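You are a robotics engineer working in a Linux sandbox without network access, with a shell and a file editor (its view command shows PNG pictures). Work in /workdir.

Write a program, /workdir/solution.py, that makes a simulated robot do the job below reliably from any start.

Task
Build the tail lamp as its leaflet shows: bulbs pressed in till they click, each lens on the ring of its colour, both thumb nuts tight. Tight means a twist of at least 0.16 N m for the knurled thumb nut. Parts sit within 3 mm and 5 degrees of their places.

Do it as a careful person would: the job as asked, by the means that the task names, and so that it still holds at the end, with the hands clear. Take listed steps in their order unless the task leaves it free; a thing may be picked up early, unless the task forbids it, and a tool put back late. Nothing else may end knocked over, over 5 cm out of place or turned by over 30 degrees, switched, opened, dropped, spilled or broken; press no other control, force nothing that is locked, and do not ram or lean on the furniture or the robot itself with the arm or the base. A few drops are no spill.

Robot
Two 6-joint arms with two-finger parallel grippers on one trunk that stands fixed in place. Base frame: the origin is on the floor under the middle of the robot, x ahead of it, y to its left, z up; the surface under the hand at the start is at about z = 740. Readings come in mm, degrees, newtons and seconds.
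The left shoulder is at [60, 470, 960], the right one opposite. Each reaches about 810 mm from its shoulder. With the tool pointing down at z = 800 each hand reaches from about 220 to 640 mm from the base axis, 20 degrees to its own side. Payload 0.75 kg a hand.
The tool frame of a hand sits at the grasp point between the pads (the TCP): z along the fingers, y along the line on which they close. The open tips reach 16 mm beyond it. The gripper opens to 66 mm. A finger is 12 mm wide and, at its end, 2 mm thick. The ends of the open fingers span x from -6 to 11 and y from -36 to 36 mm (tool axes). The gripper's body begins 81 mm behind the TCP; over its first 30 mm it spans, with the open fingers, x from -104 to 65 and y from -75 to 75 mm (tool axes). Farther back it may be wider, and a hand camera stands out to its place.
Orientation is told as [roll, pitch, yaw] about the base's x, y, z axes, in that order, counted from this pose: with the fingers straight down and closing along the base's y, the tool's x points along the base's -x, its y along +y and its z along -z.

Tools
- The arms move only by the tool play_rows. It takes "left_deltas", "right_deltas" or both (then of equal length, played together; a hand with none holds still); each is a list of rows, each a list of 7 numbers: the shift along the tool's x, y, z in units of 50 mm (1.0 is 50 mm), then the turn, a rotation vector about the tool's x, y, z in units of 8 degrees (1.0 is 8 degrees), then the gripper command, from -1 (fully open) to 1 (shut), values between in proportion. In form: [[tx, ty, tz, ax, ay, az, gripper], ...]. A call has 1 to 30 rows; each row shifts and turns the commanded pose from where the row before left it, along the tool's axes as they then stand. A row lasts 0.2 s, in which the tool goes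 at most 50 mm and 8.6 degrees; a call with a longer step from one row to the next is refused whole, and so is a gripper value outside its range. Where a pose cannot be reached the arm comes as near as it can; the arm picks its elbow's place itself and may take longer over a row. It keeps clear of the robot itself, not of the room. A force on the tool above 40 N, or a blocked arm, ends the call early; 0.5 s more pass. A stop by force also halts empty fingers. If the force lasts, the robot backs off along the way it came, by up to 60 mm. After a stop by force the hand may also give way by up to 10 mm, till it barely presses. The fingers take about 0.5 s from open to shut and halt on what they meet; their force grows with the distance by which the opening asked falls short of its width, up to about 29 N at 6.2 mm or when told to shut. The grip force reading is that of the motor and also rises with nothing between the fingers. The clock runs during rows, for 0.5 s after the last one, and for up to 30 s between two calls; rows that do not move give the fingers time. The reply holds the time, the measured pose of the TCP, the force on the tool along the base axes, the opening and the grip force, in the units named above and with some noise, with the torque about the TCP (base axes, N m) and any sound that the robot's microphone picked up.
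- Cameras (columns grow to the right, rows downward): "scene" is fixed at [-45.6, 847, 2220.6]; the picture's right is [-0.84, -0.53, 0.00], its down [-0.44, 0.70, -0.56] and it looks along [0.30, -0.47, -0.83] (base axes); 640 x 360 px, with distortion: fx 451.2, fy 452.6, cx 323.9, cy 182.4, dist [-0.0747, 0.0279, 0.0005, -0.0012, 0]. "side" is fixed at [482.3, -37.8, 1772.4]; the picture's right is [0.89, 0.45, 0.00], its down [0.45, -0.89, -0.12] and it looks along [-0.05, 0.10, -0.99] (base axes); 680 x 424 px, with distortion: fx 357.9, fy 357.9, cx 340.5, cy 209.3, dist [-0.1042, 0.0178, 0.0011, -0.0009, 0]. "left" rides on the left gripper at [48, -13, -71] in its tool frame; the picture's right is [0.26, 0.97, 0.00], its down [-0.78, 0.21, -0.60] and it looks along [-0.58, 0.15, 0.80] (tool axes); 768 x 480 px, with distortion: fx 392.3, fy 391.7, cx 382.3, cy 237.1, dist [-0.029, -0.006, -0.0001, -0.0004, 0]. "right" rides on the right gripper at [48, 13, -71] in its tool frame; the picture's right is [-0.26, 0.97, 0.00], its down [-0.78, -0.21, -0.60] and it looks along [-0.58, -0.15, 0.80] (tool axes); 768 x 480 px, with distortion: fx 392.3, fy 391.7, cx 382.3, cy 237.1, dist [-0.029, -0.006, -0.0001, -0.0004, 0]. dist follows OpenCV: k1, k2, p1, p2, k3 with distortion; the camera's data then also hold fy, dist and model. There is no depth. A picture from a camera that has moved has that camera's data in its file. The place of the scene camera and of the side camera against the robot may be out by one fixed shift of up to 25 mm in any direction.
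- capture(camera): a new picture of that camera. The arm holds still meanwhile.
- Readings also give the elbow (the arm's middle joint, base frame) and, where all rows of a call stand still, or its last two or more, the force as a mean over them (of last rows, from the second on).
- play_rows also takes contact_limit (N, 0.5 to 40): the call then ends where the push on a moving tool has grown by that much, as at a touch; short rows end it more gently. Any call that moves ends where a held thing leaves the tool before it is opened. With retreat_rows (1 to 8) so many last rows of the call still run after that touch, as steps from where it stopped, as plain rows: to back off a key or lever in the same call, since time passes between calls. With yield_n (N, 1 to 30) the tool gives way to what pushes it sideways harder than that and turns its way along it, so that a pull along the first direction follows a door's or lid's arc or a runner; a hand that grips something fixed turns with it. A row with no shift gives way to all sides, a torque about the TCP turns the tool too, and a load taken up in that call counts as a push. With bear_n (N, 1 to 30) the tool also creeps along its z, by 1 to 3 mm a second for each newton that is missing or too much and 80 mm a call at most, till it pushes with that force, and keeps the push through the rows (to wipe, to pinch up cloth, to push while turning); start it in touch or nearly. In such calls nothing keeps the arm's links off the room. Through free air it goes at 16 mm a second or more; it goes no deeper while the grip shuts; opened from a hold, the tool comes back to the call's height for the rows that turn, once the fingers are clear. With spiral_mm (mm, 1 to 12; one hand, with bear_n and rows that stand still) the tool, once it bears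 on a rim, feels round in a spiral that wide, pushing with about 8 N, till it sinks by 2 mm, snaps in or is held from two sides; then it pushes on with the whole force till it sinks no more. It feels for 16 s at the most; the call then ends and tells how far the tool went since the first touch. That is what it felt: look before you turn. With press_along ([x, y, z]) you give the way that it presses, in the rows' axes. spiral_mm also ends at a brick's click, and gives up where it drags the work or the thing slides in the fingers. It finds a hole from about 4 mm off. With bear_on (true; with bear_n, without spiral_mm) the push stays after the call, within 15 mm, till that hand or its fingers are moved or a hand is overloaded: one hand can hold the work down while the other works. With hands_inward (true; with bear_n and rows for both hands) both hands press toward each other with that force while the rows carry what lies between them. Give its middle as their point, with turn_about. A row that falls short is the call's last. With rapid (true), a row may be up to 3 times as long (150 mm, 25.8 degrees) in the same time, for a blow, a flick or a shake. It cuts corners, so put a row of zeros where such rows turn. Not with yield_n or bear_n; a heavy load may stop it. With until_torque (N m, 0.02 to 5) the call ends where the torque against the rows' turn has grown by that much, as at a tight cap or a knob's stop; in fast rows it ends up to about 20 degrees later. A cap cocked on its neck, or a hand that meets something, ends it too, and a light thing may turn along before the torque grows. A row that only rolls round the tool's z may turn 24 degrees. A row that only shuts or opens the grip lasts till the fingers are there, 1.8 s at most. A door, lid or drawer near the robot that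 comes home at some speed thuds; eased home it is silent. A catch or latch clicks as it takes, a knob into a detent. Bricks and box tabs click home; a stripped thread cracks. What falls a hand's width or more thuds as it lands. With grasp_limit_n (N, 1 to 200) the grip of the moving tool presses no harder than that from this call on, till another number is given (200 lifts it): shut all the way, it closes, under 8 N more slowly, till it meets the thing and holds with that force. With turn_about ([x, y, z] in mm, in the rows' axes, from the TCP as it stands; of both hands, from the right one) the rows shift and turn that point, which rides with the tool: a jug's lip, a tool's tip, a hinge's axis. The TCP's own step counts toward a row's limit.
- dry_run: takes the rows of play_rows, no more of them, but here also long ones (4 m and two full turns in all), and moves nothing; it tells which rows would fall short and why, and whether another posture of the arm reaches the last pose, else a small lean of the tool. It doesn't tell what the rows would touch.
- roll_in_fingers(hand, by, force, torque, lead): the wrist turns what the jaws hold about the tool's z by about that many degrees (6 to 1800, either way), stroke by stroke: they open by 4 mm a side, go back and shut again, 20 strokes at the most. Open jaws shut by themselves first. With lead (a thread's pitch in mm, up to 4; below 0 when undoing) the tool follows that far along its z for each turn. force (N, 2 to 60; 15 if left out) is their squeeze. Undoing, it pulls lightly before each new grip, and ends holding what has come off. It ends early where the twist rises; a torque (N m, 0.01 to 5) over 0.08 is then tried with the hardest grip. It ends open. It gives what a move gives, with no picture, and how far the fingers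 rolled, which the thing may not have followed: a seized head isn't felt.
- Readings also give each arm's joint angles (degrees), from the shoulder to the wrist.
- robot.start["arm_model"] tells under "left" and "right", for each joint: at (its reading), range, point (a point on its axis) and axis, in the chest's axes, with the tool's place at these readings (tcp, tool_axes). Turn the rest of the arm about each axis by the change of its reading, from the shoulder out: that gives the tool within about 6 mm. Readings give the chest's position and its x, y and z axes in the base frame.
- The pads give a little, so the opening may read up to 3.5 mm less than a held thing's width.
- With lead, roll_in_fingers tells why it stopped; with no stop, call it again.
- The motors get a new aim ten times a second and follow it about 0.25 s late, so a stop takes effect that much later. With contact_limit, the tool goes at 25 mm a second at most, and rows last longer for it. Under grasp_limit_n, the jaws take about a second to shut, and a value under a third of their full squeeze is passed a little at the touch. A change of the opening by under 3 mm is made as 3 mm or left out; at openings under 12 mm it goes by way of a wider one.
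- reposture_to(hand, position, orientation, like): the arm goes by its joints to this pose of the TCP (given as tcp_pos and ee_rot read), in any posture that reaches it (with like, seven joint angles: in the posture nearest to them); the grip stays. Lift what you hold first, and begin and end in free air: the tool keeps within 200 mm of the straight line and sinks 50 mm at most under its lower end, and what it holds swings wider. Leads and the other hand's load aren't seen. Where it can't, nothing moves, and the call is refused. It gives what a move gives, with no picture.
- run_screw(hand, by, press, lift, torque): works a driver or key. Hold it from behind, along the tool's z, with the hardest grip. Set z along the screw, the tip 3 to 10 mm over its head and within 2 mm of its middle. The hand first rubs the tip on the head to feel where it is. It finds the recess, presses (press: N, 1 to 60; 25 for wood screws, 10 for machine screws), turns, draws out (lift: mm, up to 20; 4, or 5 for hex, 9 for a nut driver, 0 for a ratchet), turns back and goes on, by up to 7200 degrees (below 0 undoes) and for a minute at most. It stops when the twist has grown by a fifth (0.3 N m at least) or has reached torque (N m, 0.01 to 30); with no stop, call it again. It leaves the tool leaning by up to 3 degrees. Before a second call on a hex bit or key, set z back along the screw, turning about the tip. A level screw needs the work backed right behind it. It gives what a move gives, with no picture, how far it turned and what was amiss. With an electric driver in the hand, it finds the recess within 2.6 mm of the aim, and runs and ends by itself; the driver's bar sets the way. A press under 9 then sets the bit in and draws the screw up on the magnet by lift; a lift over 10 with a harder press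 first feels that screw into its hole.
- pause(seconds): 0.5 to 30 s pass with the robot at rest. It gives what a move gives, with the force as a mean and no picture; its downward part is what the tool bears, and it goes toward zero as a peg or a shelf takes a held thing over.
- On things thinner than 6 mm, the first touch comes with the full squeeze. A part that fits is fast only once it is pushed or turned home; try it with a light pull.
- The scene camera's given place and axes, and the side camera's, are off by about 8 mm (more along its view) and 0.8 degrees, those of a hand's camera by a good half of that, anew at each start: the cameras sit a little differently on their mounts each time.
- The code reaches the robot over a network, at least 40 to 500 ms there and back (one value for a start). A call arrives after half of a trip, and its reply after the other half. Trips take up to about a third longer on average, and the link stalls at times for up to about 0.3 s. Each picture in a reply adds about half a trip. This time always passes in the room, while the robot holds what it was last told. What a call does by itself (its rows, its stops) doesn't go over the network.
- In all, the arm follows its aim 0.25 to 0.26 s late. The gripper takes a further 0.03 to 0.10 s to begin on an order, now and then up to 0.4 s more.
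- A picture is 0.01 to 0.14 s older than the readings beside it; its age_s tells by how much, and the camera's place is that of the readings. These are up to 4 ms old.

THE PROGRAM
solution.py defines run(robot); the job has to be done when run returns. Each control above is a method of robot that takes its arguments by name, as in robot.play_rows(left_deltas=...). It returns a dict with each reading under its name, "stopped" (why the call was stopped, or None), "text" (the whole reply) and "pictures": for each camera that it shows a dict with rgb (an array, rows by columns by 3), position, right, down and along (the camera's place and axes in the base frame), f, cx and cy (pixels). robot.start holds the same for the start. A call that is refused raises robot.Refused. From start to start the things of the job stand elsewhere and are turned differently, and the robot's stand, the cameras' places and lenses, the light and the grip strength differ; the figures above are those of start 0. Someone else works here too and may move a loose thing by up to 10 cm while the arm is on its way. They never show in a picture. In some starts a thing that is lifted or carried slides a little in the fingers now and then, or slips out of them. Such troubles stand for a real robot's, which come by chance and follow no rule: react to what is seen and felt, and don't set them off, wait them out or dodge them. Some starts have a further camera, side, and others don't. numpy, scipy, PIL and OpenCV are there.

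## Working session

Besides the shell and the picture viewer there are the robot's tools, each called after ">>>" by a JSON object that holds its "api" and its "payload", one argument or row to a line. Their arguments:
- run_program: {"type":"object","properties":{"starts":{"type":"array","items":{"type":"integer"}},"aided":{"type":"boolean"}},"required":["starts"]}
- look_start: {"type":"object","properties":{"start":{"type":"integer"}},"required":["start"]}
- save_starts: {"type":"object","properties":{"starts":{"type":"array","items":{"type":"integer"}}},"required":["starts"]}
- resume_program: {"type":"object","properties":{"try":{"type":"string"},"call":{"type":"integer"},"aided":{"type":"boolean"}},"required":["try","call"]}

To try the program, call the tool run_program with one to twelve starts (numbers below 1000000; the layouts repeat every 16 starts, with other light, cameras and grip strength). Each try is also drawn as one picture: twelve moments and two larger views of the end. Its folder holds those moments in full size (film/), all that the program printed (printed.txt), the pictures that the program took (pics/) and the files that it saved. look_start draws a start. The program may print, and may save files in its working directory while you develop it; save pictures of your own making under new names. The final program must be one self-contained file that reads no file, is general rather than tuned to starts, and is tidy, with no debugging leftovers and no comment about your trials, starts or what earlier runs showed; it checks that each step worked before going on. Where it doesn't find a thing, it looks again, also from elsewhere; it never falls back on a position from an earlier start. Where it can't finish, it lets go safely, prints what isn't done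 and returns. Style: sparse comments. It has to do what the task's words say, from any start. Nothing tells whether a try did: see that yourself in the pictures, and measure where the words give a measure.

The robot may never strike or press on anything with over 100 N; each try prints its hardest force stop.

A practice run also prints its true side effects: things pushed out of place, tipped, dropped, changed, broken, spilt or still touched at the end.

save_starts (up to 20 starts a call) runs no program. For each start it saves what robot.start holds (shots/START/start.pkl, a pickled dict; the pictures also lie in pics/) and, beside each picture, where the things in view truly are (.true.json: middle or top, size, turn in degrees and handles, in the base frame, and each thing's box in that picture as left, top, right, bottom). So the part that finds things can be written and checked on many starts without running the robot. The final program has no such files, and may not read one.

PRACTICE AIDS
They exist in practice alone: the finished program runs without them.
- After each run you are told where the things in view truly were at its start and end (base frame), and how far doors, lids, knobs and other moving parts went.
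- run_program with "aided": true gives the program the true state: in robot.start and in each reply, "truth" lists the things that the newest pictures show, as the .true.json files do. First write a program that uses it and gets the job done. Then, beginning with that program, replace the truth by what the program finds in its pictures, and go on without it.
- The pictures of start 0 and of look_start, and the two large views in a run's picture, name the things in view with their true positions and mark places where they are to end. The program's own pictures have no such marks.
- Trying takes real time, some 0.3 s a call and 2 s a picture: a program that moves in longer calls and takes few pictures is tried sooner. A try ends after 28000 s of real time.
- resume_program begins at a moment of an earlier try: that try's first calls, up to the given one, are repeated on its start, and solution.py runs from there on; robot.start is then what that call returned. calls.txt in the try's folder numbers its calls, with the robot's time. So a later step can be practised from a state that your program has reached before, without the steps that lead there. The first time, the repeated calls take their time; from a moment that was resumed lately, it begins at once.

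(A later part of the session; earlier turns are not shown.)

>>> {"api": "run_program", "payload": {
  "starts": [139,140,141,142,143,144,145,146,147,148,149,150]
}}

```text
start 139: the program ran to its end; ended at 1124 s after 780 calls; force stops 0; side effects: none; picture: runs/051_start139/film.png
truly, at the start (base frame, mm): tail lamp housing middle [411.0, 54.0, 757.0], turned -96.0 degrees; lamp reflector middle [471.0, 355.0, 750.0], turned -10.0 degrees; orange lens middle [464.0, -172.0, 765.0], turned 90.0 degrees; lamp reflector middle [285.0, 376.0, 750.0], turned -150.0 degrees; red lens middle [284.0, -109.0, 765.0], turned -104.0 degrees; lamp reflector middle [515.0, 263.0, 750.0], turned -77.0 degrees; white lens middle [407.0, -279.0, 765.0], turned 56.0 degrees; chrome bezel middle [522.0, 35.0, 752.0], turned -95.0 degrees; wedge bulb middle [310.0, 20.0, 750.0], turned -87.0 degrees; wedge bulb middle [365.0, 246.0, 750.0], turned 178.0 degrees; wedge bulb middle [324.0, 120.0, 750.0], turned 10.0 degrees; knurled thumb nut middle [311.0, 63.0, 747.0], turned -67.0 degrees; knurled thumb nut middle [228.0, -29.0, 747.0], turned -127.0 degrees; tail lamp leaflet middle [715.0, 143.0, 873.0], turned -86.0 degrees; kit box leaflet middle [623.0, -344.0, 873.0], turned 85.0 degrees
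truly, at the end (base frame, mm): tail lamp housing middle [408.0, 72.0, 757.0], turned -101.0 degrees; lamp reflector middle [428.0, 141.0, 766.0], turned -42.0 degrees; orange lens middle [428.0, 141.0, 781.0], turned 162.0 degrees; lamp reflector middle [415.0, 71.0, 766.0], turned 168.0 degrees; red lens middle [414.0, 72.0, 781.0], turned -90.0 degrees; lamp reflector middle [401.0, 0.0, 766.0], turned -112.0 degrees; white lens middle [401.0, 0.0, 781.0], turned 68.0 degrees; chrome bezel middle [414.0, 71.0, 763.0], turned -101.0 degrees; wedge bulb middle [428.0, 141.0, 779.0], turned -100.0 degrees; wedge bulb middle [401.0, 0.0, 779.0], turned 79.0 degrees; wedge bulb middle [415.0, 71.0, 779.0], turned -102.0 degrees; knurled thumb nut middle [440.0, 204.0, 774.0], turned -171.0 degrees; knurled thumb nut middle [389.0, -63.0, 774.0], turned -146.0 degrees; dirty filter middle [381.0, -470.0, 762.0], turned -92.0 degrees; wing nut middle [337.0, -642.0, 873.0], turned -95.0 degrees; air cleaner lid middle [332.0, -702.0, 866.0], turned -95.0 degrees
truly, parts that move: blue kit box left lid wing turns from 90 (shut) to 0 (open) degrees: 0 at the start, 0 to 0 on the way, 0 at the end; blue kit box left back ear turns from 90 (shut) to 0 (open) degrees: 0 at the start, 0 to 0 on the way, 0 at the end

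start 140: the program ran to its end; ended at 1573 s after 886 calls; force stops 0; side effects: none; picture: runs/051_start140/film.png
truly, at the start (base frame, mm): tail lamp housing middle [465.0, -107.0, 757.0], turned -93.0 degrees; lamp reflector middle [517.0, 136.0, 750.0], turned 4.0 degrees; orange lens middle [403.0, -363.0, 765.0], turned 166.0 degrees; lamp reflector middle [426.0, 219.0, 750.0], turned 151.0 degrees; red lens middle [351.0, -216.0, 765.0], turned -160.0 degrees; lamp reflector middle [592.0, 81.0, 750.0], turned 173.0 degrees; white lens middle [533.0, -432.0, 765.0], turned 74.0 degrees; chrome bezel middle [587.0, -114.0, 752.0], turned -93.0 degrees; wedge bulb middle [506.0, 210.0, 750.0], turned 158.0 degrees; wedge bulb middle [318.0, 192.0, 750.0], turned -114.0 degrees; wedge bulb middle [391.0, 89.0, 750.0], turned 142.0 degrees; knurled thumb nut middle [305.0, -376.0, 747.0], turned 157.0 degrees; knurled thumb nut middle [480.0, -341.0, 747.0], turned 38.0 degrees; kit box leaflet middle [696.0, -491.0, 873.0], turned 87.0 degrees; dirty filter middle [456.0, -622.0, 762.0], turned -90.0 degrees
truly, at the end (base frame, mm): tail lamp housing middle [470.0, -108.0, 757.0], turned -95.0 degrees; lamp reflector middle [477.0, -109.0, 766.0], turned 33.0 degrees; orange lens middle [484.0, -37.0, 781.0], turned -105.0 degrees; lamp reflector middle [471.0, -180.0, 766.0], turned 166.0 degrees; red lens middle [476.0, -108.0, 781.0], turned -160.0 degrees; lamp reflector middle [484.0, -37.0, 766.0], turned 155.0 degrees; white lens middle [471.0, -181.0, 781.0], turned 38.0 degrees; chrome bezel middle [477.0, -109.0, 763.0], turned -95.0 degrees; wedge bulb middle [484.0, -37.0, 779.0], turned 85.0 degrees; wedge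 bulb middle [471.0, -180.0, 779.0], turned 85.0 degrees; knurled thumb nut middle [466.0, -244.0, 774.0], turned 89.0 degrees; knurled thumb nut middle [489.0, 27.0, 774.0], turned -34.0 degrees; dirty filter middle [456.0, -622.0, 762.0], turned -90.0 degrees; wing nut middle [416.0, -795.0, 873.0], turned -93.0 degrees
truly, parts that move: blue kit box left side turns from 90 (shut) to 0 (open) degrees: 0 at the start, 0 to 0 on the way, 0 at the end; blue kit box left lid wing turns from 90 (shut) to 0 (open) degrees: 0 at the start, 0 to 0 on the way, 0 at the end

start 141: the program ran to its end; ended at 1239 s after 824 calls; force stops 0; side effects: none; picture: runs/051_start141/film.png
truly, at the start (base frame, mm): tail lamp housing middle [392.0, 103.0, 757.0], turned -84.0 degrees; lamp reflector middle [260.0, 329.0, 750.0], turned 178.0 degrees; orange lens middle [509.0, -132.0, 765.0], turned 26.0 degrees; lamp reflector middle [414.0, 318.0, 750.0], turned 107.0 degrees; red lens middle [406.0, -120.0, 765.0], turned 155.0 degrees; lamp reflector middle [391.0, 405.0, 750.0], turned 37.0 degrees; white lens middle [348.0, -254.0, 765.0], turned 4.0 degrees; chrome bezel middle [505.0, 110.0, 752.0], turned -85.0 degrees; wedge bulb middle [217.0, 410.0, 750.0], turned 2.0 degrees; wedge bulb middle [330.0, -146.0, 750.0], turned -115.0 degrees; wedge bulb middle [327.0, 384.0, 750.0], turned 93.0 degrees; knurled thumb nut middle [273.0, -176.0, 747.0], turned -148.0 degrees; knurled thumb nut middle [274.0, 78.0, 747.0], turned 179.0 degrees; tail lamp leaflet middle [644.0, 230.0, 873.0], turned -85.0 degrees
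truly, at the end (base frame, mm): tail lamp housing middle [394.0, 110.0, 757.0], turned -90.0 degrees; lamp reflector middle [401.0, 38.0, 766.0], turned -120.0 degrees; orange lens middle [402.0, 182.0, 781.0], turned 5.0 degrees; lamp reflector middle [401.0, 110.0, 766.0], turned 71.0 degrees; red lens middle [401.0, 111.0, 781.0], turned -168.0 degrees; lamp reflector middle [402.0, 182.0, 766.0], turned 0.0 degrees; white lens middle [401.0, 37.0, 781.0], turned 71.0 degrees; chrome bezel middle [401.0, 110.0, 763.0], turned -90.0 degrees; wedge bulb middle [401.0, 110.0, 779.0], turned 90.0 degrees; wedge bulb middle [401.0, 182.0, 779.0], turned -90.0 degrees; wedge bulb middle [401.0, 38.0, 779.0], turned 90.0 degrees; knurled thumb nut middle [401.0, -26.0, 774.0], turned 146.0 degrees; knurled thumb nut middle [401.0, 246.0, 774.0], turned 101.0 degrees; wing nut middle [442.0, -589.0, 873.0], turned -85.0 degrees; dirty filter middle [455.0, -412.0, 762.0], turned -82.0 degrees; air cleaner lid middle [447.0, -649.0, 866.0], turned -85.0 degrees
truly, parts that move: blue kit box left lid wing turns from 90 (shut) to 0 (open) degrees: 0 at the start, 0 to 0 on the way, 0 at the end; blue kit box left back ear turns from 90 (shut) to 0 (open) degrees: 0 at the start, 0 to 0 on the way, 0 at the end

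start 142: the program ran to its end; ended at 1606 s after 871 calls; force stops 0; side effects: none; picture: runs/051_start142/film.png
truly, at the start (base frame, mm): tail lamp housing middle [446.0, 65.0, 757.0], turned -94.0 degrees; lamp reflector middle [592.0, 287.0, 750.0], turned 135.0 degrees; orange lens middle [464.0, -172.0, 765.0], turned 79.0 degrees; lamp reflector middle [509.0, 329.0, 750.0], turned -22.0 degrees; red lens middle [275.0, -224.0, 765.0], turned 118.0 degrees; lamp reflector middle [370.0, 374.0, 750.0], turned -33.0 degrees; white lens middle [416.0, -313.0, 765.0], turned -102.0 degrees; chrome bezel middle [552.0, 31.0, 752.0], turned -94.0 degrees; wedge bulb middle [497.0, 406.0, 750.0], turned -30.0 degrees; wedge bulb middle [333.0, 265.0, 750.0], turned -141.0 degrees; wedge bulb middle [347.0, -77.0, 750.0], turned -112.0 degrees; knurled thumb nut middle [399.0, -150.0, 747.0], turned -48.0 degrees; knurled thumb nut middle [301.0, -67.0, 747.0], turned -85.0 degrees
truly, at the end (base frame, mm): tail lamp housing middle [446.0, 62.0, 757.0], turned -98.0 degrees; lamp reflector middle [462.0, 133.0, 766.0], turned 117.0 degrees; orange lens middle [462.0, 132.0, 781.0], turned 134.0 degrees; lamp reflector middle [442.0, -10.0, 766.0], turned -82.0 degrees; red lens middle [451.0, 62.0, 781.0], turned 40.0 degrees; lamp reflector middle [453.0, 61.0, 766.0], turned -66.0 degrees; white lens middle [442.0, -9.0, 781.0], turned -30.0 degrees; chrome bezel middle [452.0, 62.0, 763.0], turned -98.0 degrees; wedge bulb middle [453.0, 61.0, 779.0], turned -97.0 degrees; wedge bulb middle [443.0, -10.0, 779.0], turned 81.0 degrees; wedge bulb middle [462.0, 133.0, 779.0], turned -98.0 degrees; knurled thumb nut middle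 [434.0, -73.0, 774.0], turned -85.0 degrees; knurled thumb nut middle [471.0, 196.0, 774.0], turned -175.0 degrees; dirty filter middle [414.0, -475.0, 762.0], turned -91.0 degrees; wing nut middle [371.0, -647.0, 873.0], turned -94.0 degrees; air cleaner lid middle [367.0, -707.0, 866.0], turned -94.0 degrees
truly, parts that move: blue kit box left lid wing turns from 90 (shut) to 0 (open) degrees: 0 at the start, 0 to 0 on the way, 0 at the end; blue kit box left back ear turns from 90 (shut) to 0 (open) degrees: 0 at the start, 0 to 0 on the way, 0 at the end

start 143: the program ran to its end; ended at 1253 s after 853 calls; force stops 0; side effects: none; picture: runs/051_start143/film.png
truly, at the start (base frame, mm): tail lamp housing middle [408.0, -25.0, 757.0], turned -93.0 degrees; lamp reflector middle [356.0, 198.0, 750.0], turned 29.0 degrees; orange lens middle [396.0, -227.0, 765.0], turned -91.0 degrees; lamp reflector middle [446.0, 275.0, 750.0], turned 101.0 degrees; red lens middle [296.0, -303.0, 765.0], turned 152.0 degrees; lamp reflector middle [546.0, 212.0, 750.0], turned -122.0 degrees; white lens middle [416.0, -366.0, 765.0], turned -33.0 degrees; chrome bezel middle [530.0, -40.0, 752.0], turned -93.0 degrees; wedge bulb middle [448.0, 191.0, 750.0], turned -169.0 degrees; wedge bulb middle [261.0, 145.0, 750.0], turned -136.0 degrees; wedge bulb middle [290.0, 295.0, 750.0], turned -158.0 degrees; knurled thumb nut middle [285.0, -60.0, 747.0], turned -115.0 degrees; knurled thumb nut middle [324.0, -230.0, 747.0], turned -156.0 degrees; tail lamp leaflet middle [752.0, 68.0, 873.0], turned -105.0 degrees
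truly, at the end (base frame, mm): tail lamp housing middle [409.0, -14.0, 757.0], turned -96.0 degrees; lamp reflector middle [408.0, -87.0, 766.0], turned 68.0 degrees; orange lens middle [424.0, 56.0, 781.0], turned -123.0 degrees; lamp reflector middle [417.0, -15.0, 766.0], turned 71.0 degrees; red lens middle [417.0, -15.0, 781.0], turned 60.0 degrees; lamp reflector middle [425.0, 56.0, 766.0], turned -142.0 degrees; white lens middle [408.0, -87.0, 781.0], turned -16.0 degrees; chrome bezel middle [417.0, -15.0, 763.0], turned -96.0 degrees; wedge bulb middle [424.0, 56.0, 779.0], turned 84.0 degrees; wedge bulb middle [408.0, -87.0, 779.0], turned 84.0 degrees; wedge bulb middle [416.0, -15.0, 779.0], turned 84.0 degrees; knurled thumb nut middle [432.0, 120.0, 774.0], turned 126.0 degrees; knurled thumb nut middle [401.0, -150.0, 774.0], turned 144.0 degrees; dirty filter middle [402.0, -549.0, 762.0], turned -90.0 degrees; wing nut middle [363.0, -722.0, 873.0], turned -93.0 degrees; kit box leaflet middle [641.0, -416.0, 873.0], turned 87.0 degrees
truly, parts that move: blue kit box left lid wing turns from 90 (shut) to 0 (open) degrees: 0 at the start, 0 to 0 on the way, 0 at the end; blue kit box left back ear turns from 90 (shut) to 0 (open) degrees: 0 at the start, 0 to 0 on the way, 0 at the end

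start 144: the program ran to its end; ended at 1380 s after 1004 calls; force stops 0; side effects: none; picture: runs/051_start144/film.png
truly, at the start (base frame, mm): tail lamp housing middle [496.0, 61.0, 757.0], turned -92.0 degrees; lamp reflector middle [423.0, 276.0, 750.0], turned 88.0 degrees; orange lens middle [574.0, -297.0, 765.0], turned 123.0 degrees; lamp reflector middle [515.0, 296.0, 750.0], turned -14.0 degrees; red lens middle [330.0, -144.0, 765.0], turned 9.0 degrees; lamp reflector middle [603.0, 305.0, 750.0], turned 42.0 degrees; white lens middle [427.0, -238.0, 765.0], turned 146.0 degrees; chrome bezel middle [612.0, 57.0, 752.0], turned -92.0 degrees; wedge bulb middle [444.0, 404.0, 750.0], turned 142.0 degrees; wedge bulb middle [524.0, 369.0, 750.0], turned -45.0 degrees; wedge bulb middle [321.0, 137.0, 750.0], turned 105.0 degrees; knurled thumb nut middle [401.0, -114.0, 747.0], turned -56.0 degrees; knurled thumb nut middle [411.0, 27.0, 747.0], turned 27.0 degrees; tail lamp leaflet middle [800.0, 147.0, 873.0], turned -98.0 degrees
truly, at the end (base frame, mm): tail lamp housing middle [489.0, 72.0, 757.0], turned -102.0 degrees; orange lens middle [510.0, 140.0, 781.0], turned 129.0 degrees; lamp reflector middle [511.0, 141.0, 766.0], turned -37.0 degrees; red lens middle [494.0, 71.0, 781.0], turned 87.0 degrees; lamp reflector middle [480.0, -1.0, 766.0], turned 32.0 degrees; white lens middle [481.0, 1.0, 781.0], turned 106.0 degrees; chrome bezel middle [494.0, 70.0, 763.0], turned -102.0 degrees; wedge bulb middle [495.0, 70.0, 779.0], turned -102.0 degrees; wedge bulb middle [510.0, 141.0, 779.0], turned -101.0 degrees; wedge bulb middle [481.0, 0.0, 779.0], turned 78.0 degrees; knurled thumb nut middle [467.0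, -63.0, 774.0], turned -109.0 degrees; knurled thumb nut middle [523.0, 203.0, 774.0], turned -75.0 degrees; wing nut middle [455.0, -628.0, 873.0], turned -92.0 degrees; dirty filter middle [492.0, -454.0, 762.0], turned -89.0 degrees; air cleaner lid middle [453.0, -688.0, 866.0], turned -92.0 degrees; new filter middle [453.0, -688.0, 836.0], turned -92.0 degrees
truly, parts that move: blue kit box left side turns from 90 (shut) to 0 (open) degrees: 0 at the start, 0 to 0 on the way, 0 at the end; blue kit box left lid wing turns from 90 (shut) to 0 (open) degrees: 0 at the start, 0 to 0 on the way, 0 at the end

start 145: the program ran to its end; ended at 1166 s after 867 calls; force stops 0; side effects: none; picture: runs/051_start145/film.png
truly, at the start (base frame, mm): tail lamp housing middle [477.0, -10.0, 757.0], turned -86.0 degrees; lamp reflector middle [330.0, 180.0, 750.0], turned 38.0 degrees; orange lens middle [560.0, -215.0, 765.0], turned -8.0 degrees; lamp reflector middle [582.0, 216.0, 750.0], turned -169.0 degrees; red lens middle [409.0, -250.0, 765.0], turned -6.0 degrees; lamp reflector middle [425.0, 240.0, 750.0], turned 116.0 degrees; white lens middle [331.0, -139.0, 765.0], turned -42.0 degrees; chrome bezel middle [582.0, 4.0, 752.0], turned -87.0 degrees; wedge bulb middle [442.0, 316.0, 750.0], turned -134.0 degrees; wedge bulb middle [363.0, -41.0, 750.0], turned -85.0 degrees; wedge bulb middle [384.0, -335.0, 750.0], turned -119.0 degrees; knurled thumb nut middle [332.0, -212.0, 747.0], turned 1.0 degrees; knurled thumb nut middle [314.0, -56.0, 747.0], turned 38.0 degrees
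truly, at the end (base frame, mm): tail lamp housing middle [481.0, 2.0, 757.0], turned -92.0 degrees; lamp reflector middle [488.0, 2.0, 766.0], turned 93.0 degrees; orange lens middle [490.0, 74.0, 781.0], turned 64.0 degrees; lamp reflector middle [486.0, -70.0, 766.0], turned -177.0 degrees; red lens middle [488.0, 2.0, 781.0], turned -42.0 degrees; lamp reflector middle [490.0, 74.0, 766.0], turned 96.0 degrees; white lens middle [486.0, -70.0, 781.0], turned -50.0 degrees; chrome bezel middle [487.0, 2.0, 763.0], turned -92.0 degrees; wedge bulb middle [488.0, 1.0, 779.0], turned 88.0 degrees; wedge bulb middle [490.0, 73.0, 779.0], turned -91.0 degrees; wedge bulb middle [486.0, -71.0, 779.0], turned 88.0 degrees; knurled thumb nut middle [484.0, -134.0, 774.0], turned -36.0 degrees; knurled thumb nut middle [492.0, 137.0, 774.0], turned -55.0 degrees; dirty filter middle [506.0, -515.0, 762.0], turned -84.0 degrees; wing nut middle [484.0, -691.0, 873.0], turned -87.0 degrees; air cleaner lid middle [487.0, -751.0, 866.0], turned -87.0 degrees
truly, parts that move: blue kit box left lid wing turns from 90 (shut) to 0 (open) degrees: 0 at the start, 0 to 0 on the way, 0 at the end

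start 146: the program ran to its end; ended at 1217 s after 867 calls; force stops 0; side effects: none; picture: runs/051_start146/film.png
truly, at the start (base frame, mm): tail lamp housing middle [407.0, 1.0, 757.0], turned -94.0 degrees; lamp reflector middle [317.0, 224.0, 750.0], turned 40.0 degrees; orange lens middle [408.0, -372.0, 765.0], turned 90.0 degrees; lamp reflector middle [478.0, 229.0, 750.0], turned -36.0 degrees; red lens middle [292.0, -206.0, 765.0], turned -159.0 degrees; lamp reflector middle [403.0, 315.0, 750.0], turned -94.0 degrees; white lens middle [309.0, -351.0, 765.0], turned -32.0 degrees; chrome bezel middle [530.0, -23.0, 752.0], turned -95.0 degrees; wedge bulb middle [466.0, 319.0, 750.0], turned -58.0 degrees; wedge bulb middle [268.0, -61.0, 750.0], turned -149.0 degrees; wedge bulb middle [247.0, 15.0, 750.0], turned -94.0 degrees; knurled thumb nut middle [468.0, -229.0, 747.0], turned -116.0 degrees; knurled thumb nut middle [221.0, -336.0, 747.0], turned 146.0 degrees; kit box leaflet middle [627.0, -403.0, 873.0], turned 85.0 degrees; dirty filter middle [383.0, -527.0, 762.0], turned -92.0 degrees
truly, at the end (base frame, mm): tail lamp housing middle [408.0, 10.0, 757.0], turned -99.0 degrees; lamp reflector middle [415.0, 9.0, 766.0], turned 66.0 degrees; orange lens middle [425.0, 79.0, 781.0], turned -171.0 degrees; lamp reflector middle [426.0, 79.0, 766.0], turned -55.0 degrees; red lens middle [415.0, 8.0, 781.0], turned -104.0 degrees; lamp reflector middle [405.0, -63.0, 766.0], turned 167.0 degrees; white lens middle [405.0, -62.0, 781.0], turned 23.0 degrees; chrome bezel middle [415.0, 9.0, 763.0], turned -98.0 degrees; wedge bulb middle [415.0, 9.0, 779.0], turned 82.0 degrees; wedge bulb middle [425.0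, 80.0, 779.0], turned -98.0 degrees; wedge bulb middle [404.0, -63.0, 779.0], turned 82.0 degrees; knurled thumb nut middle [435.0, 143.0, 774.0], turned 94.0 degrees; knurled thumb nut middle [395.0, -126.0, 774.0], turned 102.0 degrees; dirty filter middle [383.0, -527.0, 762.0], turned -92.0 degrees; wing nut middle [337.0, -698.0, 873.0], turned -95.0 degrees; air cleaner lid middle [332.0, -758.0, 866.0], turned -95.0 degrees
truly, parts that move: blue kit box left lid wing turns from 90 (shut) to 0 (open) degrees: 0 at the start, 0 to 0 on the way, 0 at the end

start 147: the program ran to its end; ended at 1355 s after 924 calls; force stops 0; side effects: none; picture: runs/051_start147/film.png
truly, at the start (base frame, mm): tail lamp housing middle [450.0, 29.0, 757.0], turned -100.0 degrees; lamp reflector middle [396.0, 257.0, 750.0], turned -116.0 degrees; orange lens middle [319.0, -369.0, 765.0], turned -96.0 degrees; lamp reflector middle [422.0, 342.0, 750.0], turned 99.0 degrees; red lens middle [481.0, -259.0, 765.0], turned -86.0 degrees; lamp reflector middle [616.0, 298.0, 750.0], turned 154.0 degrees; white lens middle [386.0, -281.0, 765.0], turned -172.0 degrees; chrome bezel middle [571.0, 1.0, 752.0], turned -96.0 degrees; wedge bulb middle [612.0, 193.0, 750.0], turned -82.0 degrees; wedge bulb middle [343.0, -21.0, 750.0], turned -142.0 degrees; wedge bulb middle [276.0, -224.0, 750.0], turned 4.0 degrees; knurled thumb nut middle [518.0, -178.0, 747.0], turned -157.0 degrees; knurled thumb nut middle [289.0, -135.0, 747.0], turned 113.0 degrees; dirty filter middle [420.0, -501.0, 762.0], turned -93.0 degrees; kit box leaflet middle [664.0, -380.0, 873.0], turned 84.0 degrees
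truly, at the end (base frame, mm): tail lamp housing middle [446.0, 38.0, 757.0], turned -105.0 degrees; lamp reflector middle [435.0, -33.0, 766.0], turned -91.0 degrees; orange lens middle [473.0, 105.0, 781.0], turned -174.0 degrees; lamp reflector middle [472.0, 106.0, 766.0], turned 81.0 degrees; red lens middle [453.0, 37.0, 781.0], turned -119.0 degrees; lamp reflector middle [453.0, 36.0, 766.0], turned 118.0 degrees; white lens middle [435.0, -33.0, 781.0], turned -161.0 degrees; chrome bezel middle [453.0, 36.0, 763.0], turned -105.0 degrees; wedge bulb middle [434.0, -34.0, 779.0], turned 73.0 degrees; wedge bulb middle [453.0, 36.0, 779.0], turned -105.0 degrees; wedge bulb middle [472.0, 105.0, 779.0], turned -104.0 degrees; knurled thumb nut middle [418.0, -96.0, 774.0], turned 89.0 degrees; knurled thumb nut middle [488.0, 167.0, 774.0], turned 39.0 degrees; dirty filter middle [420.0, -501.0, 762.0], turned -93.0 degrees; wing nut middle [372.0, -672.0, 873.0], turned -96.0 degrees; air cleaner lid middle [366.0, -732.0, 866.0], turned -96.0 degrees
truly, parts that move: blue kit box left back ear turns from 90 (shut) to 0 (open) degrees: 0 at the start, 0 to 0 on the way, 0 at the end; blue kit box left lid wing turns from 90 (shut) to 0 (open) degrees: 0 at the start, 0 to 0 on the way, 0 at the end

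start 148: the program ran to its end; ended at 1302 s after 816 calls; force stops 0; side effects: none; picture: runs/051_start148/film.png
truly, at the start (base frame, mm): tail lamp housing middle [482.0, -51.0, 757.0], turned -90.0 degrees; lamp reflector middle [435.0, 272.0, 750.0], turned -107.0 degrees; orange lens middle [536.0, -296.0, 765.0], turned -162.0 degrees; lamp reflector middle [516.0, 300.0, 750.0], turned 82.0 degrees; red lens middle [355.0, -280.0, 765.0], turned 75.0 degrees; lamp reflector middle [594.0, 310.0, 750.0], turned -70.0 degrees; white lens middle [415.0, -364.0, 765.0], turned 88.0 degrees; chrome bezel middle [586.0, 1.0, 752.0], turned -90.0 degrees; wedge bulb middle [313.0, -134.0, 750.0], turned -76.0 degrees; wedge bulb middle [556.0, 222.0, 750.0], turned 127.0 degrees; wedge bulb middle [318.0, 316.0, 750.0], turned 66.0 degrees; knurled thumb nut middle [392.0, 148.0, 747.0], turned 177.0 degrees; knurled thumb nut middle [296.0, -15.0, 747.0], turned 42.0 degrees; tail lamp leaflet middle [779.0, 91.0, 873.0], turned -96.0 degrees
truly, at the end (base frame, mm): tail lamp housing middle [486.0, -33.0, 757.0], turned -93.0 degrees; lamp reflector middle [489.0, -105.0, 766.0], turned 156.0 degrees; orange lens middle [497.0, 39.0, 781.0], turned -92.0 degrees; lamp reflector middle [492.0, -33.0, 766.0], turned 94.0 degrees; red lens middle [492.0, -34.0, 781.0], turned 143.0 degrees; lamp reflector middle [497.0, 39.0, 766.0], turned -109.0 degrees; white lens middle [489.0, -106.0, 781.0], turned 111.0 degrees; chrome bezel middle [492.0, -33.0, 763.0], turned -93.0 degrees; wedge bulb middle [496.0, 39.0, 779.0], turned -92.0 degrees; wedge bulb middle [489.0, -105.0, 779.0], turned 85.0 degrees; wedge bulb middle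 [493.0, -33.0, 779.0], turned 86.0 degrees; knurled thumb nut middle [500.0, 103.0, 774.0], turned 19.0 degrees; knurled thumb nut middle [485.0, -169.0, 774.0], turned -33.0 degrees; dirty filter middle [482.0, -513.0, 762.0], turned -87.0 degrees; wing nut middle [451.0, -688.0, 873.0], turned -90.0 degrees; air cleaner lid middle [451.0, -748.0, 866.0], turned -90.0 degrees
truly, parts that move: blue kit box left back ear turns from 90 (shut) to 0 (open) degrees: 0 at the start, 0 to 0 on the way, 0 at the end; blue kit box left lid wing turns from 90 (shut) to 0 (open) degrees: 0 at the start, 0 to 0 on the way, 0 at the end

start 149: the program ran to its end; ended at 1452 s after 880 calls; force stops 0; side effects: none; picture: runs/051_start149/film.png
truly, at the start (base frame, mm): tail lamp housing middle [419.0, 106.0, 757.0], turned -86.0 degrees; lamp reflector middle [516.0, 361.0, 750.0], turned 178.0 degrees; orange lens middle [453.0, -194.0, 765.0], turned -72.0 degrees; lamp reflector middle [306.0, 334.0, 750.0], turned 36.0 degrees; red lens middle [311.0, -196.0, 765.0], turned -81.0 degrees; lamp reflector middle [405.0, 460.0, 750.0], turned -76.0 degrees; white lens middle [323.0, -103.0, 765.0], turned 135.0 degrees; chrome bezel middle [522.0, 131.0, 752.0], turned -84.0 degrees; wedge bulb middle [260.0, 100.0, 750.0], turned -67.0 degrees; wedge bulb middle [316.0, 60.0, 750.0], turned -94.0 degrees; wedge bulb middle [236.0, 440.0, 750.0], turned 66.0 degrees; knurled thumb nut middle [459.0, 300.0, 747.0], turned -172.0 degrees; knurled thumb nut middle [470.0, -108.0, 747.0], turned 98.0 degrees; tail lamp leaflet middle [693.0, 287.0, 873.0], turned -79.0 degrees
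truly, at the end (base frame, mm): tail lamp housing middle [410.0, 111.0, 757.0], turned -93.0 degrees; lamp reflector middle [420.0, 183.0, 766.0], turned 143.0 degrees; orange lens middle [420.0, 181.0, 781.0], turned -20.0 degrees; lamp reflector middle [413.0, 39.0, 766.0], turned 3.0 degrees; red lens middle [416.0, 111.0, 781.0], turned -137.0 degrees; white lens middle [413.0, 39.0, 781.0], turned 81.0 degrees; chrome bezel middle [417.0, 110.0, 763.0], turned -93.0 degrees; wedge bulb middle [417.0, 111.0, 779.0], turned -93.0 degrees; wedge bulb middle [420.0, 183.0, 779.0], turned -92.0 degrees; wedge bulb middle [413.0, 39.0, 779.0], turned 87.0 degrees; knurled thumb nut middle [424.0, 247.0, 774.0], turned 44.0 degrees; knurled thumb nut middle [410.0, -25.0, 774.0], turned 74.0 degrees; wing nut middle [462.0, -569.0, 873.0], turned -84.0 degrees; dirty filter middle [474.0, -392.0, 762.0], turned -81.0 degrees; air cleaner lid middle [468.0, -629.0, 866.0], turned -84.0 degrees; new filter middle [468.0, -629.0, 836.0], turned -84.0 degrees
truly, parts that move: blue kit box left back ear turns from 90 (shut) to 0 (open) degrees: 0 at the start, 0 to 0 on the way, 0 at the end; blue kit box left lid wing turns from 90 (shut) to 0 (open) degrees: 0 at the start, 0 to 0 on the way, 0 at the end

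start 150: the program ran to its end; ended at 1366 s after 1001 calls; force stops 0; side effects: none; picture: runs/051_start150/film.png
truly, at the start (base frame, mm): tail lamp housing middle [491.0, 126.0, 757.0], turned -90.0 degrees; lamp reflector middle [334.0, 346.0, 750.0], turned 29.0 degrees; orange lens middle [375.0, -33.0, 765.0], turned 125.0 degrees; lamp reflector middle [508.0, 431.0, 750.0], turned 17.0 degrees; red lens middle [386.0, -174.0, 765.0], turned -84.0 degrees; lamp reflector middle [433.0, 343.0, 750.0], turned -104.0 degrees; white lens middle [485.0, -144.0, 765.0], turned 88.0 degrees; chrome bezel middle [612.0, 114.0, 752.0], turned -86.0 degrees; wedge bulb middle [556.0, 334.0, 750.0], turned -81.0 degrees; wedge bulb middle [413.0, 432.0, 750.0], turned 92.0 degrees; wedge bulb middle [324.0, 271.0, 750.0], turned -84.0 degrees; knurled thumb nut middle [491.0, 358.0, 747.0], turned 92.0 degrees; knurled thumb nut middle [440.0, -249.0, 747.0], turned -106.0 degrees
truly, at the end (base frame, mm): tail lamp housing middle [501.0, 124.0, 757.0], turned -89.0 degrees; lamp reflector middle [508.0, 125.0, 766.0], turned 11.0 degrees; orange lens middle [508.0, 197.0, 781.0], turned 154.0 degrees; lamp reflector middle [509.0, 52.0, 766.0], turned -26.0 degrees; red lens middle [508.0, 125.0, 781.0], turned -54.0 degrees; lamp reflector middle [507.0, 196.0, 766.0], turned -121.0 degrees; white lens middle [509.0, 52.0, 781.0], turned 55.0 degrees; chrome bezel middle [507.0, 125.0, 763.0], turned -89.0 degrees; wedge bulb middle [507.0, 196.0, 779.0], turned -90.0 degrees; wedge bulb middle [509.0, 52.0, 779.0], turned -87.0 degrees; wedge bulb middle [508.0, 124.0, 779.0], turned -90.0 degrees; knurled thumb nut middle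 [506.0, 260.0, 774.0], turned -16.0 degrees; knurled thumb nut middle [509.0, -12.0, 774.0], turned -153.0 degrees; wing nut middle [529.0, -583.0, 873.0], turned -86.0 degrees; dirty filter middle [547.0, -407.0, 762.0], turned -83.0 degrees; air cleaner lid middle [533.0, -643.0, 866.0], turned -86.0 degrees
```

```bash
cd /workdir; cmp solution.py tmp/solution_051.py && echo same; wc -c runs/051_*/printed.txt | tail -13; tail -45 runs/051_start140/calls.txt | cut -c1-200 | head -14; cat tmp/strokes.py; python tmp/strokes.py 051 | cut -c1-260; ls runs/051_start140 runs/051_start140/film
```

```text
same
0 runs/051_start139/printed.txt
0 runs/051_start140/printed.txt
0 runs/051_start141/printed.txt
0 runs/051_start142/printed.txt
0 runs/051_start143/printed.txt
0 runs/051_start144/printed.txt
0 runs/051_start145/printed.txt
0 runs/051_start146/printed.txt
0 runs/051_start147/printed.txt
0 runs/051_start148/printed.txt
0 runs/051_start149/printed.txt
0 runs/051_start150/printed.txt
0 total
842 1489.2 s play_rows
843 1490.9 s play_rows
844 1492.1 s play_rows
845 1493.6 s play_rows
846 1494.0 s capture
847 1495.6 s play_rows
848 1497.0 s play_rows
849 1498.3 s play_rows
850 1500.1 s play_rows
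851 1502.2 s play_rows
852 1503.3 s play_rows
853 1508.3 s play_rows
854 1510.0 s play_rows
855 1511.1 s play_rows
import sys,glob,os,re,itertools
for d in sorted(glob.glob('runs/%s_start*'%sys.argv[1])):
    L=[l.split() for l in open(d+'/calls.txt')]
    caps=[(int(l[0]),float(l[1])) for l in L if l[-1]=='capture']
    pp=sorted((os.path.basename(p) for p in glob.glob(d+'/pics/*.png') if '/000' not in p),key=lambda p:int(p.split('_')[0]))
    s=[(p.split('_')[1][0].upper(),p.split('_')[0],c,t) for p,(c,t) in zip(pp,caps)]
    print(d[-3:],' '.join(f"{k}{len(g)}({g[0][1]}@{g[0][3]:.0f})" for k,g in ((k,list(g)) for k,g in itertools.groupby(s,key=lambda x:x[0]))))
139 L21(004@6) R20(056@77) L15(103@139) R3(196@246) L7(214@267) R4(263@334) L3(301@392) R9(313@416) L5(372@502) R5(411@550) L2(440@588) R6(448@598) L1(463@614) R2(464@614) L7(487@645) R1(516@680) L14(523@691) R7(675@899) L1(705@934) R11(711@944)
140 L20(003@4) R21(055@81) L8(107@172) R5(153@246) L3(184@292) R5(203@325) L3(238@377) R4(250@402) L2(281@457) R4(292@476) L2(325@530) R21(337@550) L7(468@751) R1(485@776) L2(504@806) R1(510@814) L1(523@837) R3(526@848) L7(543@879) R1(566@916) L14(573@928) R7(
141 L22(004@6) R18(060@92) L15(102@147) R2(194@255) L7(206@271) R4(251@335) L3(292@399) R7(303@416) L5(362@502) R6(392@542) L1(429@593) R7(431@597) L2(462@642) R6(471@654) L1(486@673) R2(487@673) L7(511@706) R1(541@743) L14(546@752) R7(694@968) L1(722@1004) R1
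142 L20(003@5) R20(055@94) L20(104@178) R2(213@342) L7(229@368) R3(275@453) L7(288@477) R7(333@562) L5(398@677) R13(426@725) L2(528@898) R6(541@920) L1(559@947) R2(560@949) L7(582@990) R1(616@1044) L14(622@1054) R7(783@1334) L1(810@1378) R12(816@1390)
143 L20(003@4) R20(053@73) L7(102@146) R1(140@188) L20(143@195) R4(234@321) L2(269@373) R4(280@390) L2(311@434) R26(325@454) L7(468@641) R1(490@666) L8(509@690) R1(543@735) L16(549@744) R7(737@1003) L1(765@1038) R14(771@1048)
144 L21(003@5) R21(055@71) L18(105@136) R3(222@270) L7(235@286) R3(288@371) L6(302@390) R7(343@445) L10(401@524) R5(478@615) L2(506@653) R6(513@663) L1(529@680) R2(530@682) L7(555@714) R1(582@747) L21(589@757) R1(819@1050) L1(835@1070) R7(839@1077) L1(868@1112
145 L20(003@4) R19(052@64) L15(096@119) R3(187@220) L7(199@236) R7(244@302) L3(300@388) R19(311@403) L2(433@557) R6(445@572) L1(467@593) R2(468@593) L7(490@622) R1(522@657) L16(528@666) R7(726@912) L1(759@949) R14(765@958)
146 L20(003@4) R19(051@69) L20(096@125) R2(202@250) L7(216@267) R4(264@332) L3(299@384) R21(314@407) L7(439@570) R1(456@588) L1(480@616) R3(483@624) L7(505@656) R1(532@690) L14(538@698) R10(687@901) L1(727@952) R18(737@965)
147 L20(003@4) R20(051@68) L7(099@135) R1(145@185) L12(148@193) R3(223@281) L4(235@300) R3(273@357) L7(285@381) R3(334@456) L4(350@481) R18(389@543) L7(496@685) R1(514@706) L1(531@727) R3(534@735) L7(557@767) R1(597@817) L16(603@827) R7(789@1081) L1(817@1118) 
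148 L19(003@4) R20(049@68) L13(098@140) R8(182@256) L7(220@309) R4(270@384) L3(304@446) R21(317@464) L7(435@646) R1(452@666) L8(477@701) R1(513@758) L12(525@774) R7(678@1011) L1(712@1057) R12(722@1071)
149 L20(004@6) R20(055@88) L25(102@159) R3(226@338) L4(241@360) R3(274@415) L7(288@435) R7(340@521) L5(396@615) R10(426@660) L2(488@753) R6(498@768) L1(520@797) R2(521@798) L12(543@832) R1(586@900) L15(596@916) R1(754@1160) L1(765@1177) R7(768@1185) L1(801@123
150 L21(004@5) R18(054@75) L18(096@126) R3(198@243) L8(211@260) R3(273@343) L7(290@364) R3(337@438) L9(355@466) R3(418@545) L5(435@570) R5(464@604) L6(497@642) R6(525@679) L1(541@698) R2(542@698) L7(569@734) R1(596@767) L15(606@778) R1(776@996) L1(789@1015) R2
runs/051_start140:
calls.txt
film
film.png
pics
printed.txt
solution.py

runs/051_start140/film:
00_0s.png
01_48s.png
02_100s.png
03_150s.png
04_241s.png
05_368s.png
06_574s.png
07_744s.png
08_921s.png
09_1079s.png
10_1332s.png
11_1573s.png
```

View /workdir/runs/051_start140/film.png

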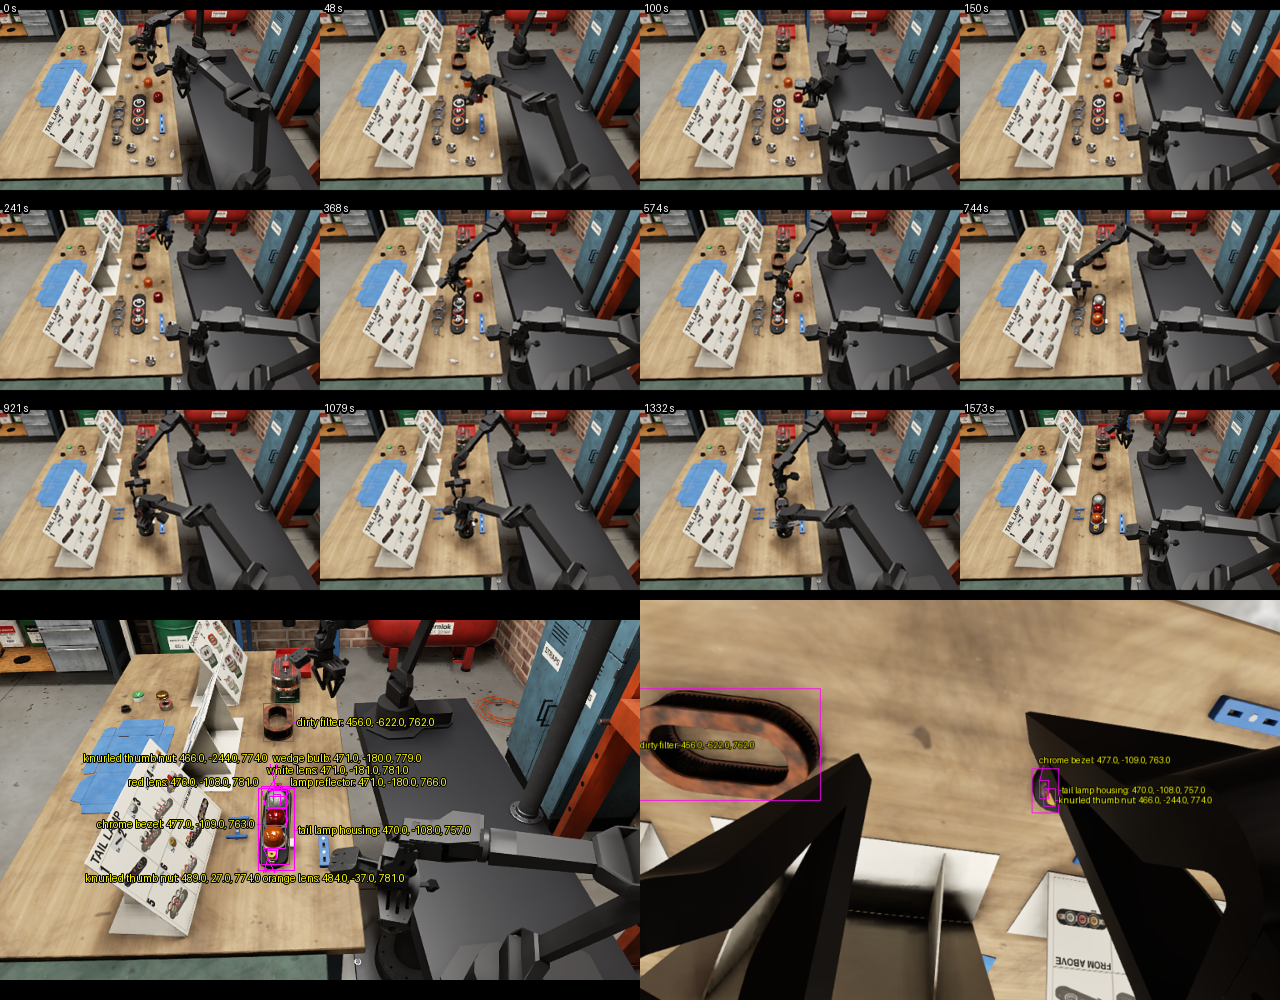

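```bash
cd /workdir && python tmp/strokes.py 051 | sed 's/@[0-9]*//g' | awk '{printf "%s:",$1; for(i=NF-9;i<=NF;i++) printf " %s",$i; print ""}'; python - <<'EOF'
import glob,os,cv2,numpy as np
def pics(s,a,b): return sorted((p for p in glob.glob(f'runs/051_start{s}/pics/*.png') if a<=int(os.path.basename(p).split('_')[0])<=b),key=lambda p:int(os.path.basename(p).split('_')[0]))
def sheet(pp,cols,sc,out):
    ims=[]
    for p in pp:
        im=cv2.resize(cv2.imread(p)[::-1,::-1],None,fx=sc,fy=sc,interpolation=cv2.INTER_AREA); cv2.putText(im,p.split('/')[1][-3:]+' '+os.path.basename(p)[:-4],(3,14),0,0.45,(0,255,255),1); ims.append(im)
    while len(ims)%cols: ims.append(ims[0]*0)
    cv2.imwrite(out,np.vstack([np.hstack(ims[i:i+cols]) for i in range(0,len(ims),cols)]))
sheet([pics(140,337,467)[6],pics(144,343,400)[2],pics(149,340,395)[2]],3,0.65,'tmp/a.png')
sheet(pics(143,360,467)[:21]+pics(149,543,586)[:14]+pics(146,687,726)[:14],7,0.3,'tmp/b.png')
sheet(pics(149,102,225)[:28]+pics(144,401,477)[:14],7,0.3,'tmp/c.png')
EOF
```

```text
139: L2(440) R6(448) L1(463) R2(464) L7(487) R1(516) L14(523) R7(675) L1(705) R11(711)
140: R3(526) L7(543) R1(566) L14(573) R7(733) L1(758) R16(763) L1(927) R1(931) L1(942)
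141: L2(462) R6(471) L1(486) R2(487) L7(511) R1(541) L14(546) R7(694) L1(722) R14(729)
142: L2(528) R6(541) L1(559) R2(560) L7(582) R1(616) L14(622) R7(783) L1(810) R12(816)
143: L2(311) R26(325) L7(468) R1(490) L8(509) R1(543) L16(549) R7(737) L1(765) R14(771)
144: L1(529) R2(530) L7(555) R1(582) L21(589) R1(819) L1(835) R7(839) L1(868) R16(875)
145: L2(433) R6(445) L1(467) R2(468) L7(490) R1(522) L16(528) R7(726) L1(759) R14(765)
146: L7(439) R1(456) L1(480) R3(483) L7(505) R1(532) L14(538) R10(687) L1(727) R18(737)
147: L7(496) R1(514) L1(531) R3(534) L7(557) R1(597) L16(603) R7(789) L1(817) R16(823)
148: L3(304) R21(317) L7(435) R1(452) L8(477) R1(513) L12(525) R7(678) L1(712) R12(722)
149: L1(520) R2(521) L12(543) R1(586) L15(596) R1(754) L1(765) R7(768) L1(801) R11(809)
150: R1(776) L1(789) R2(792) L1(805) R9(807) L1(840) R16(847) L1(1035) R1(1039) L1(1055)
```

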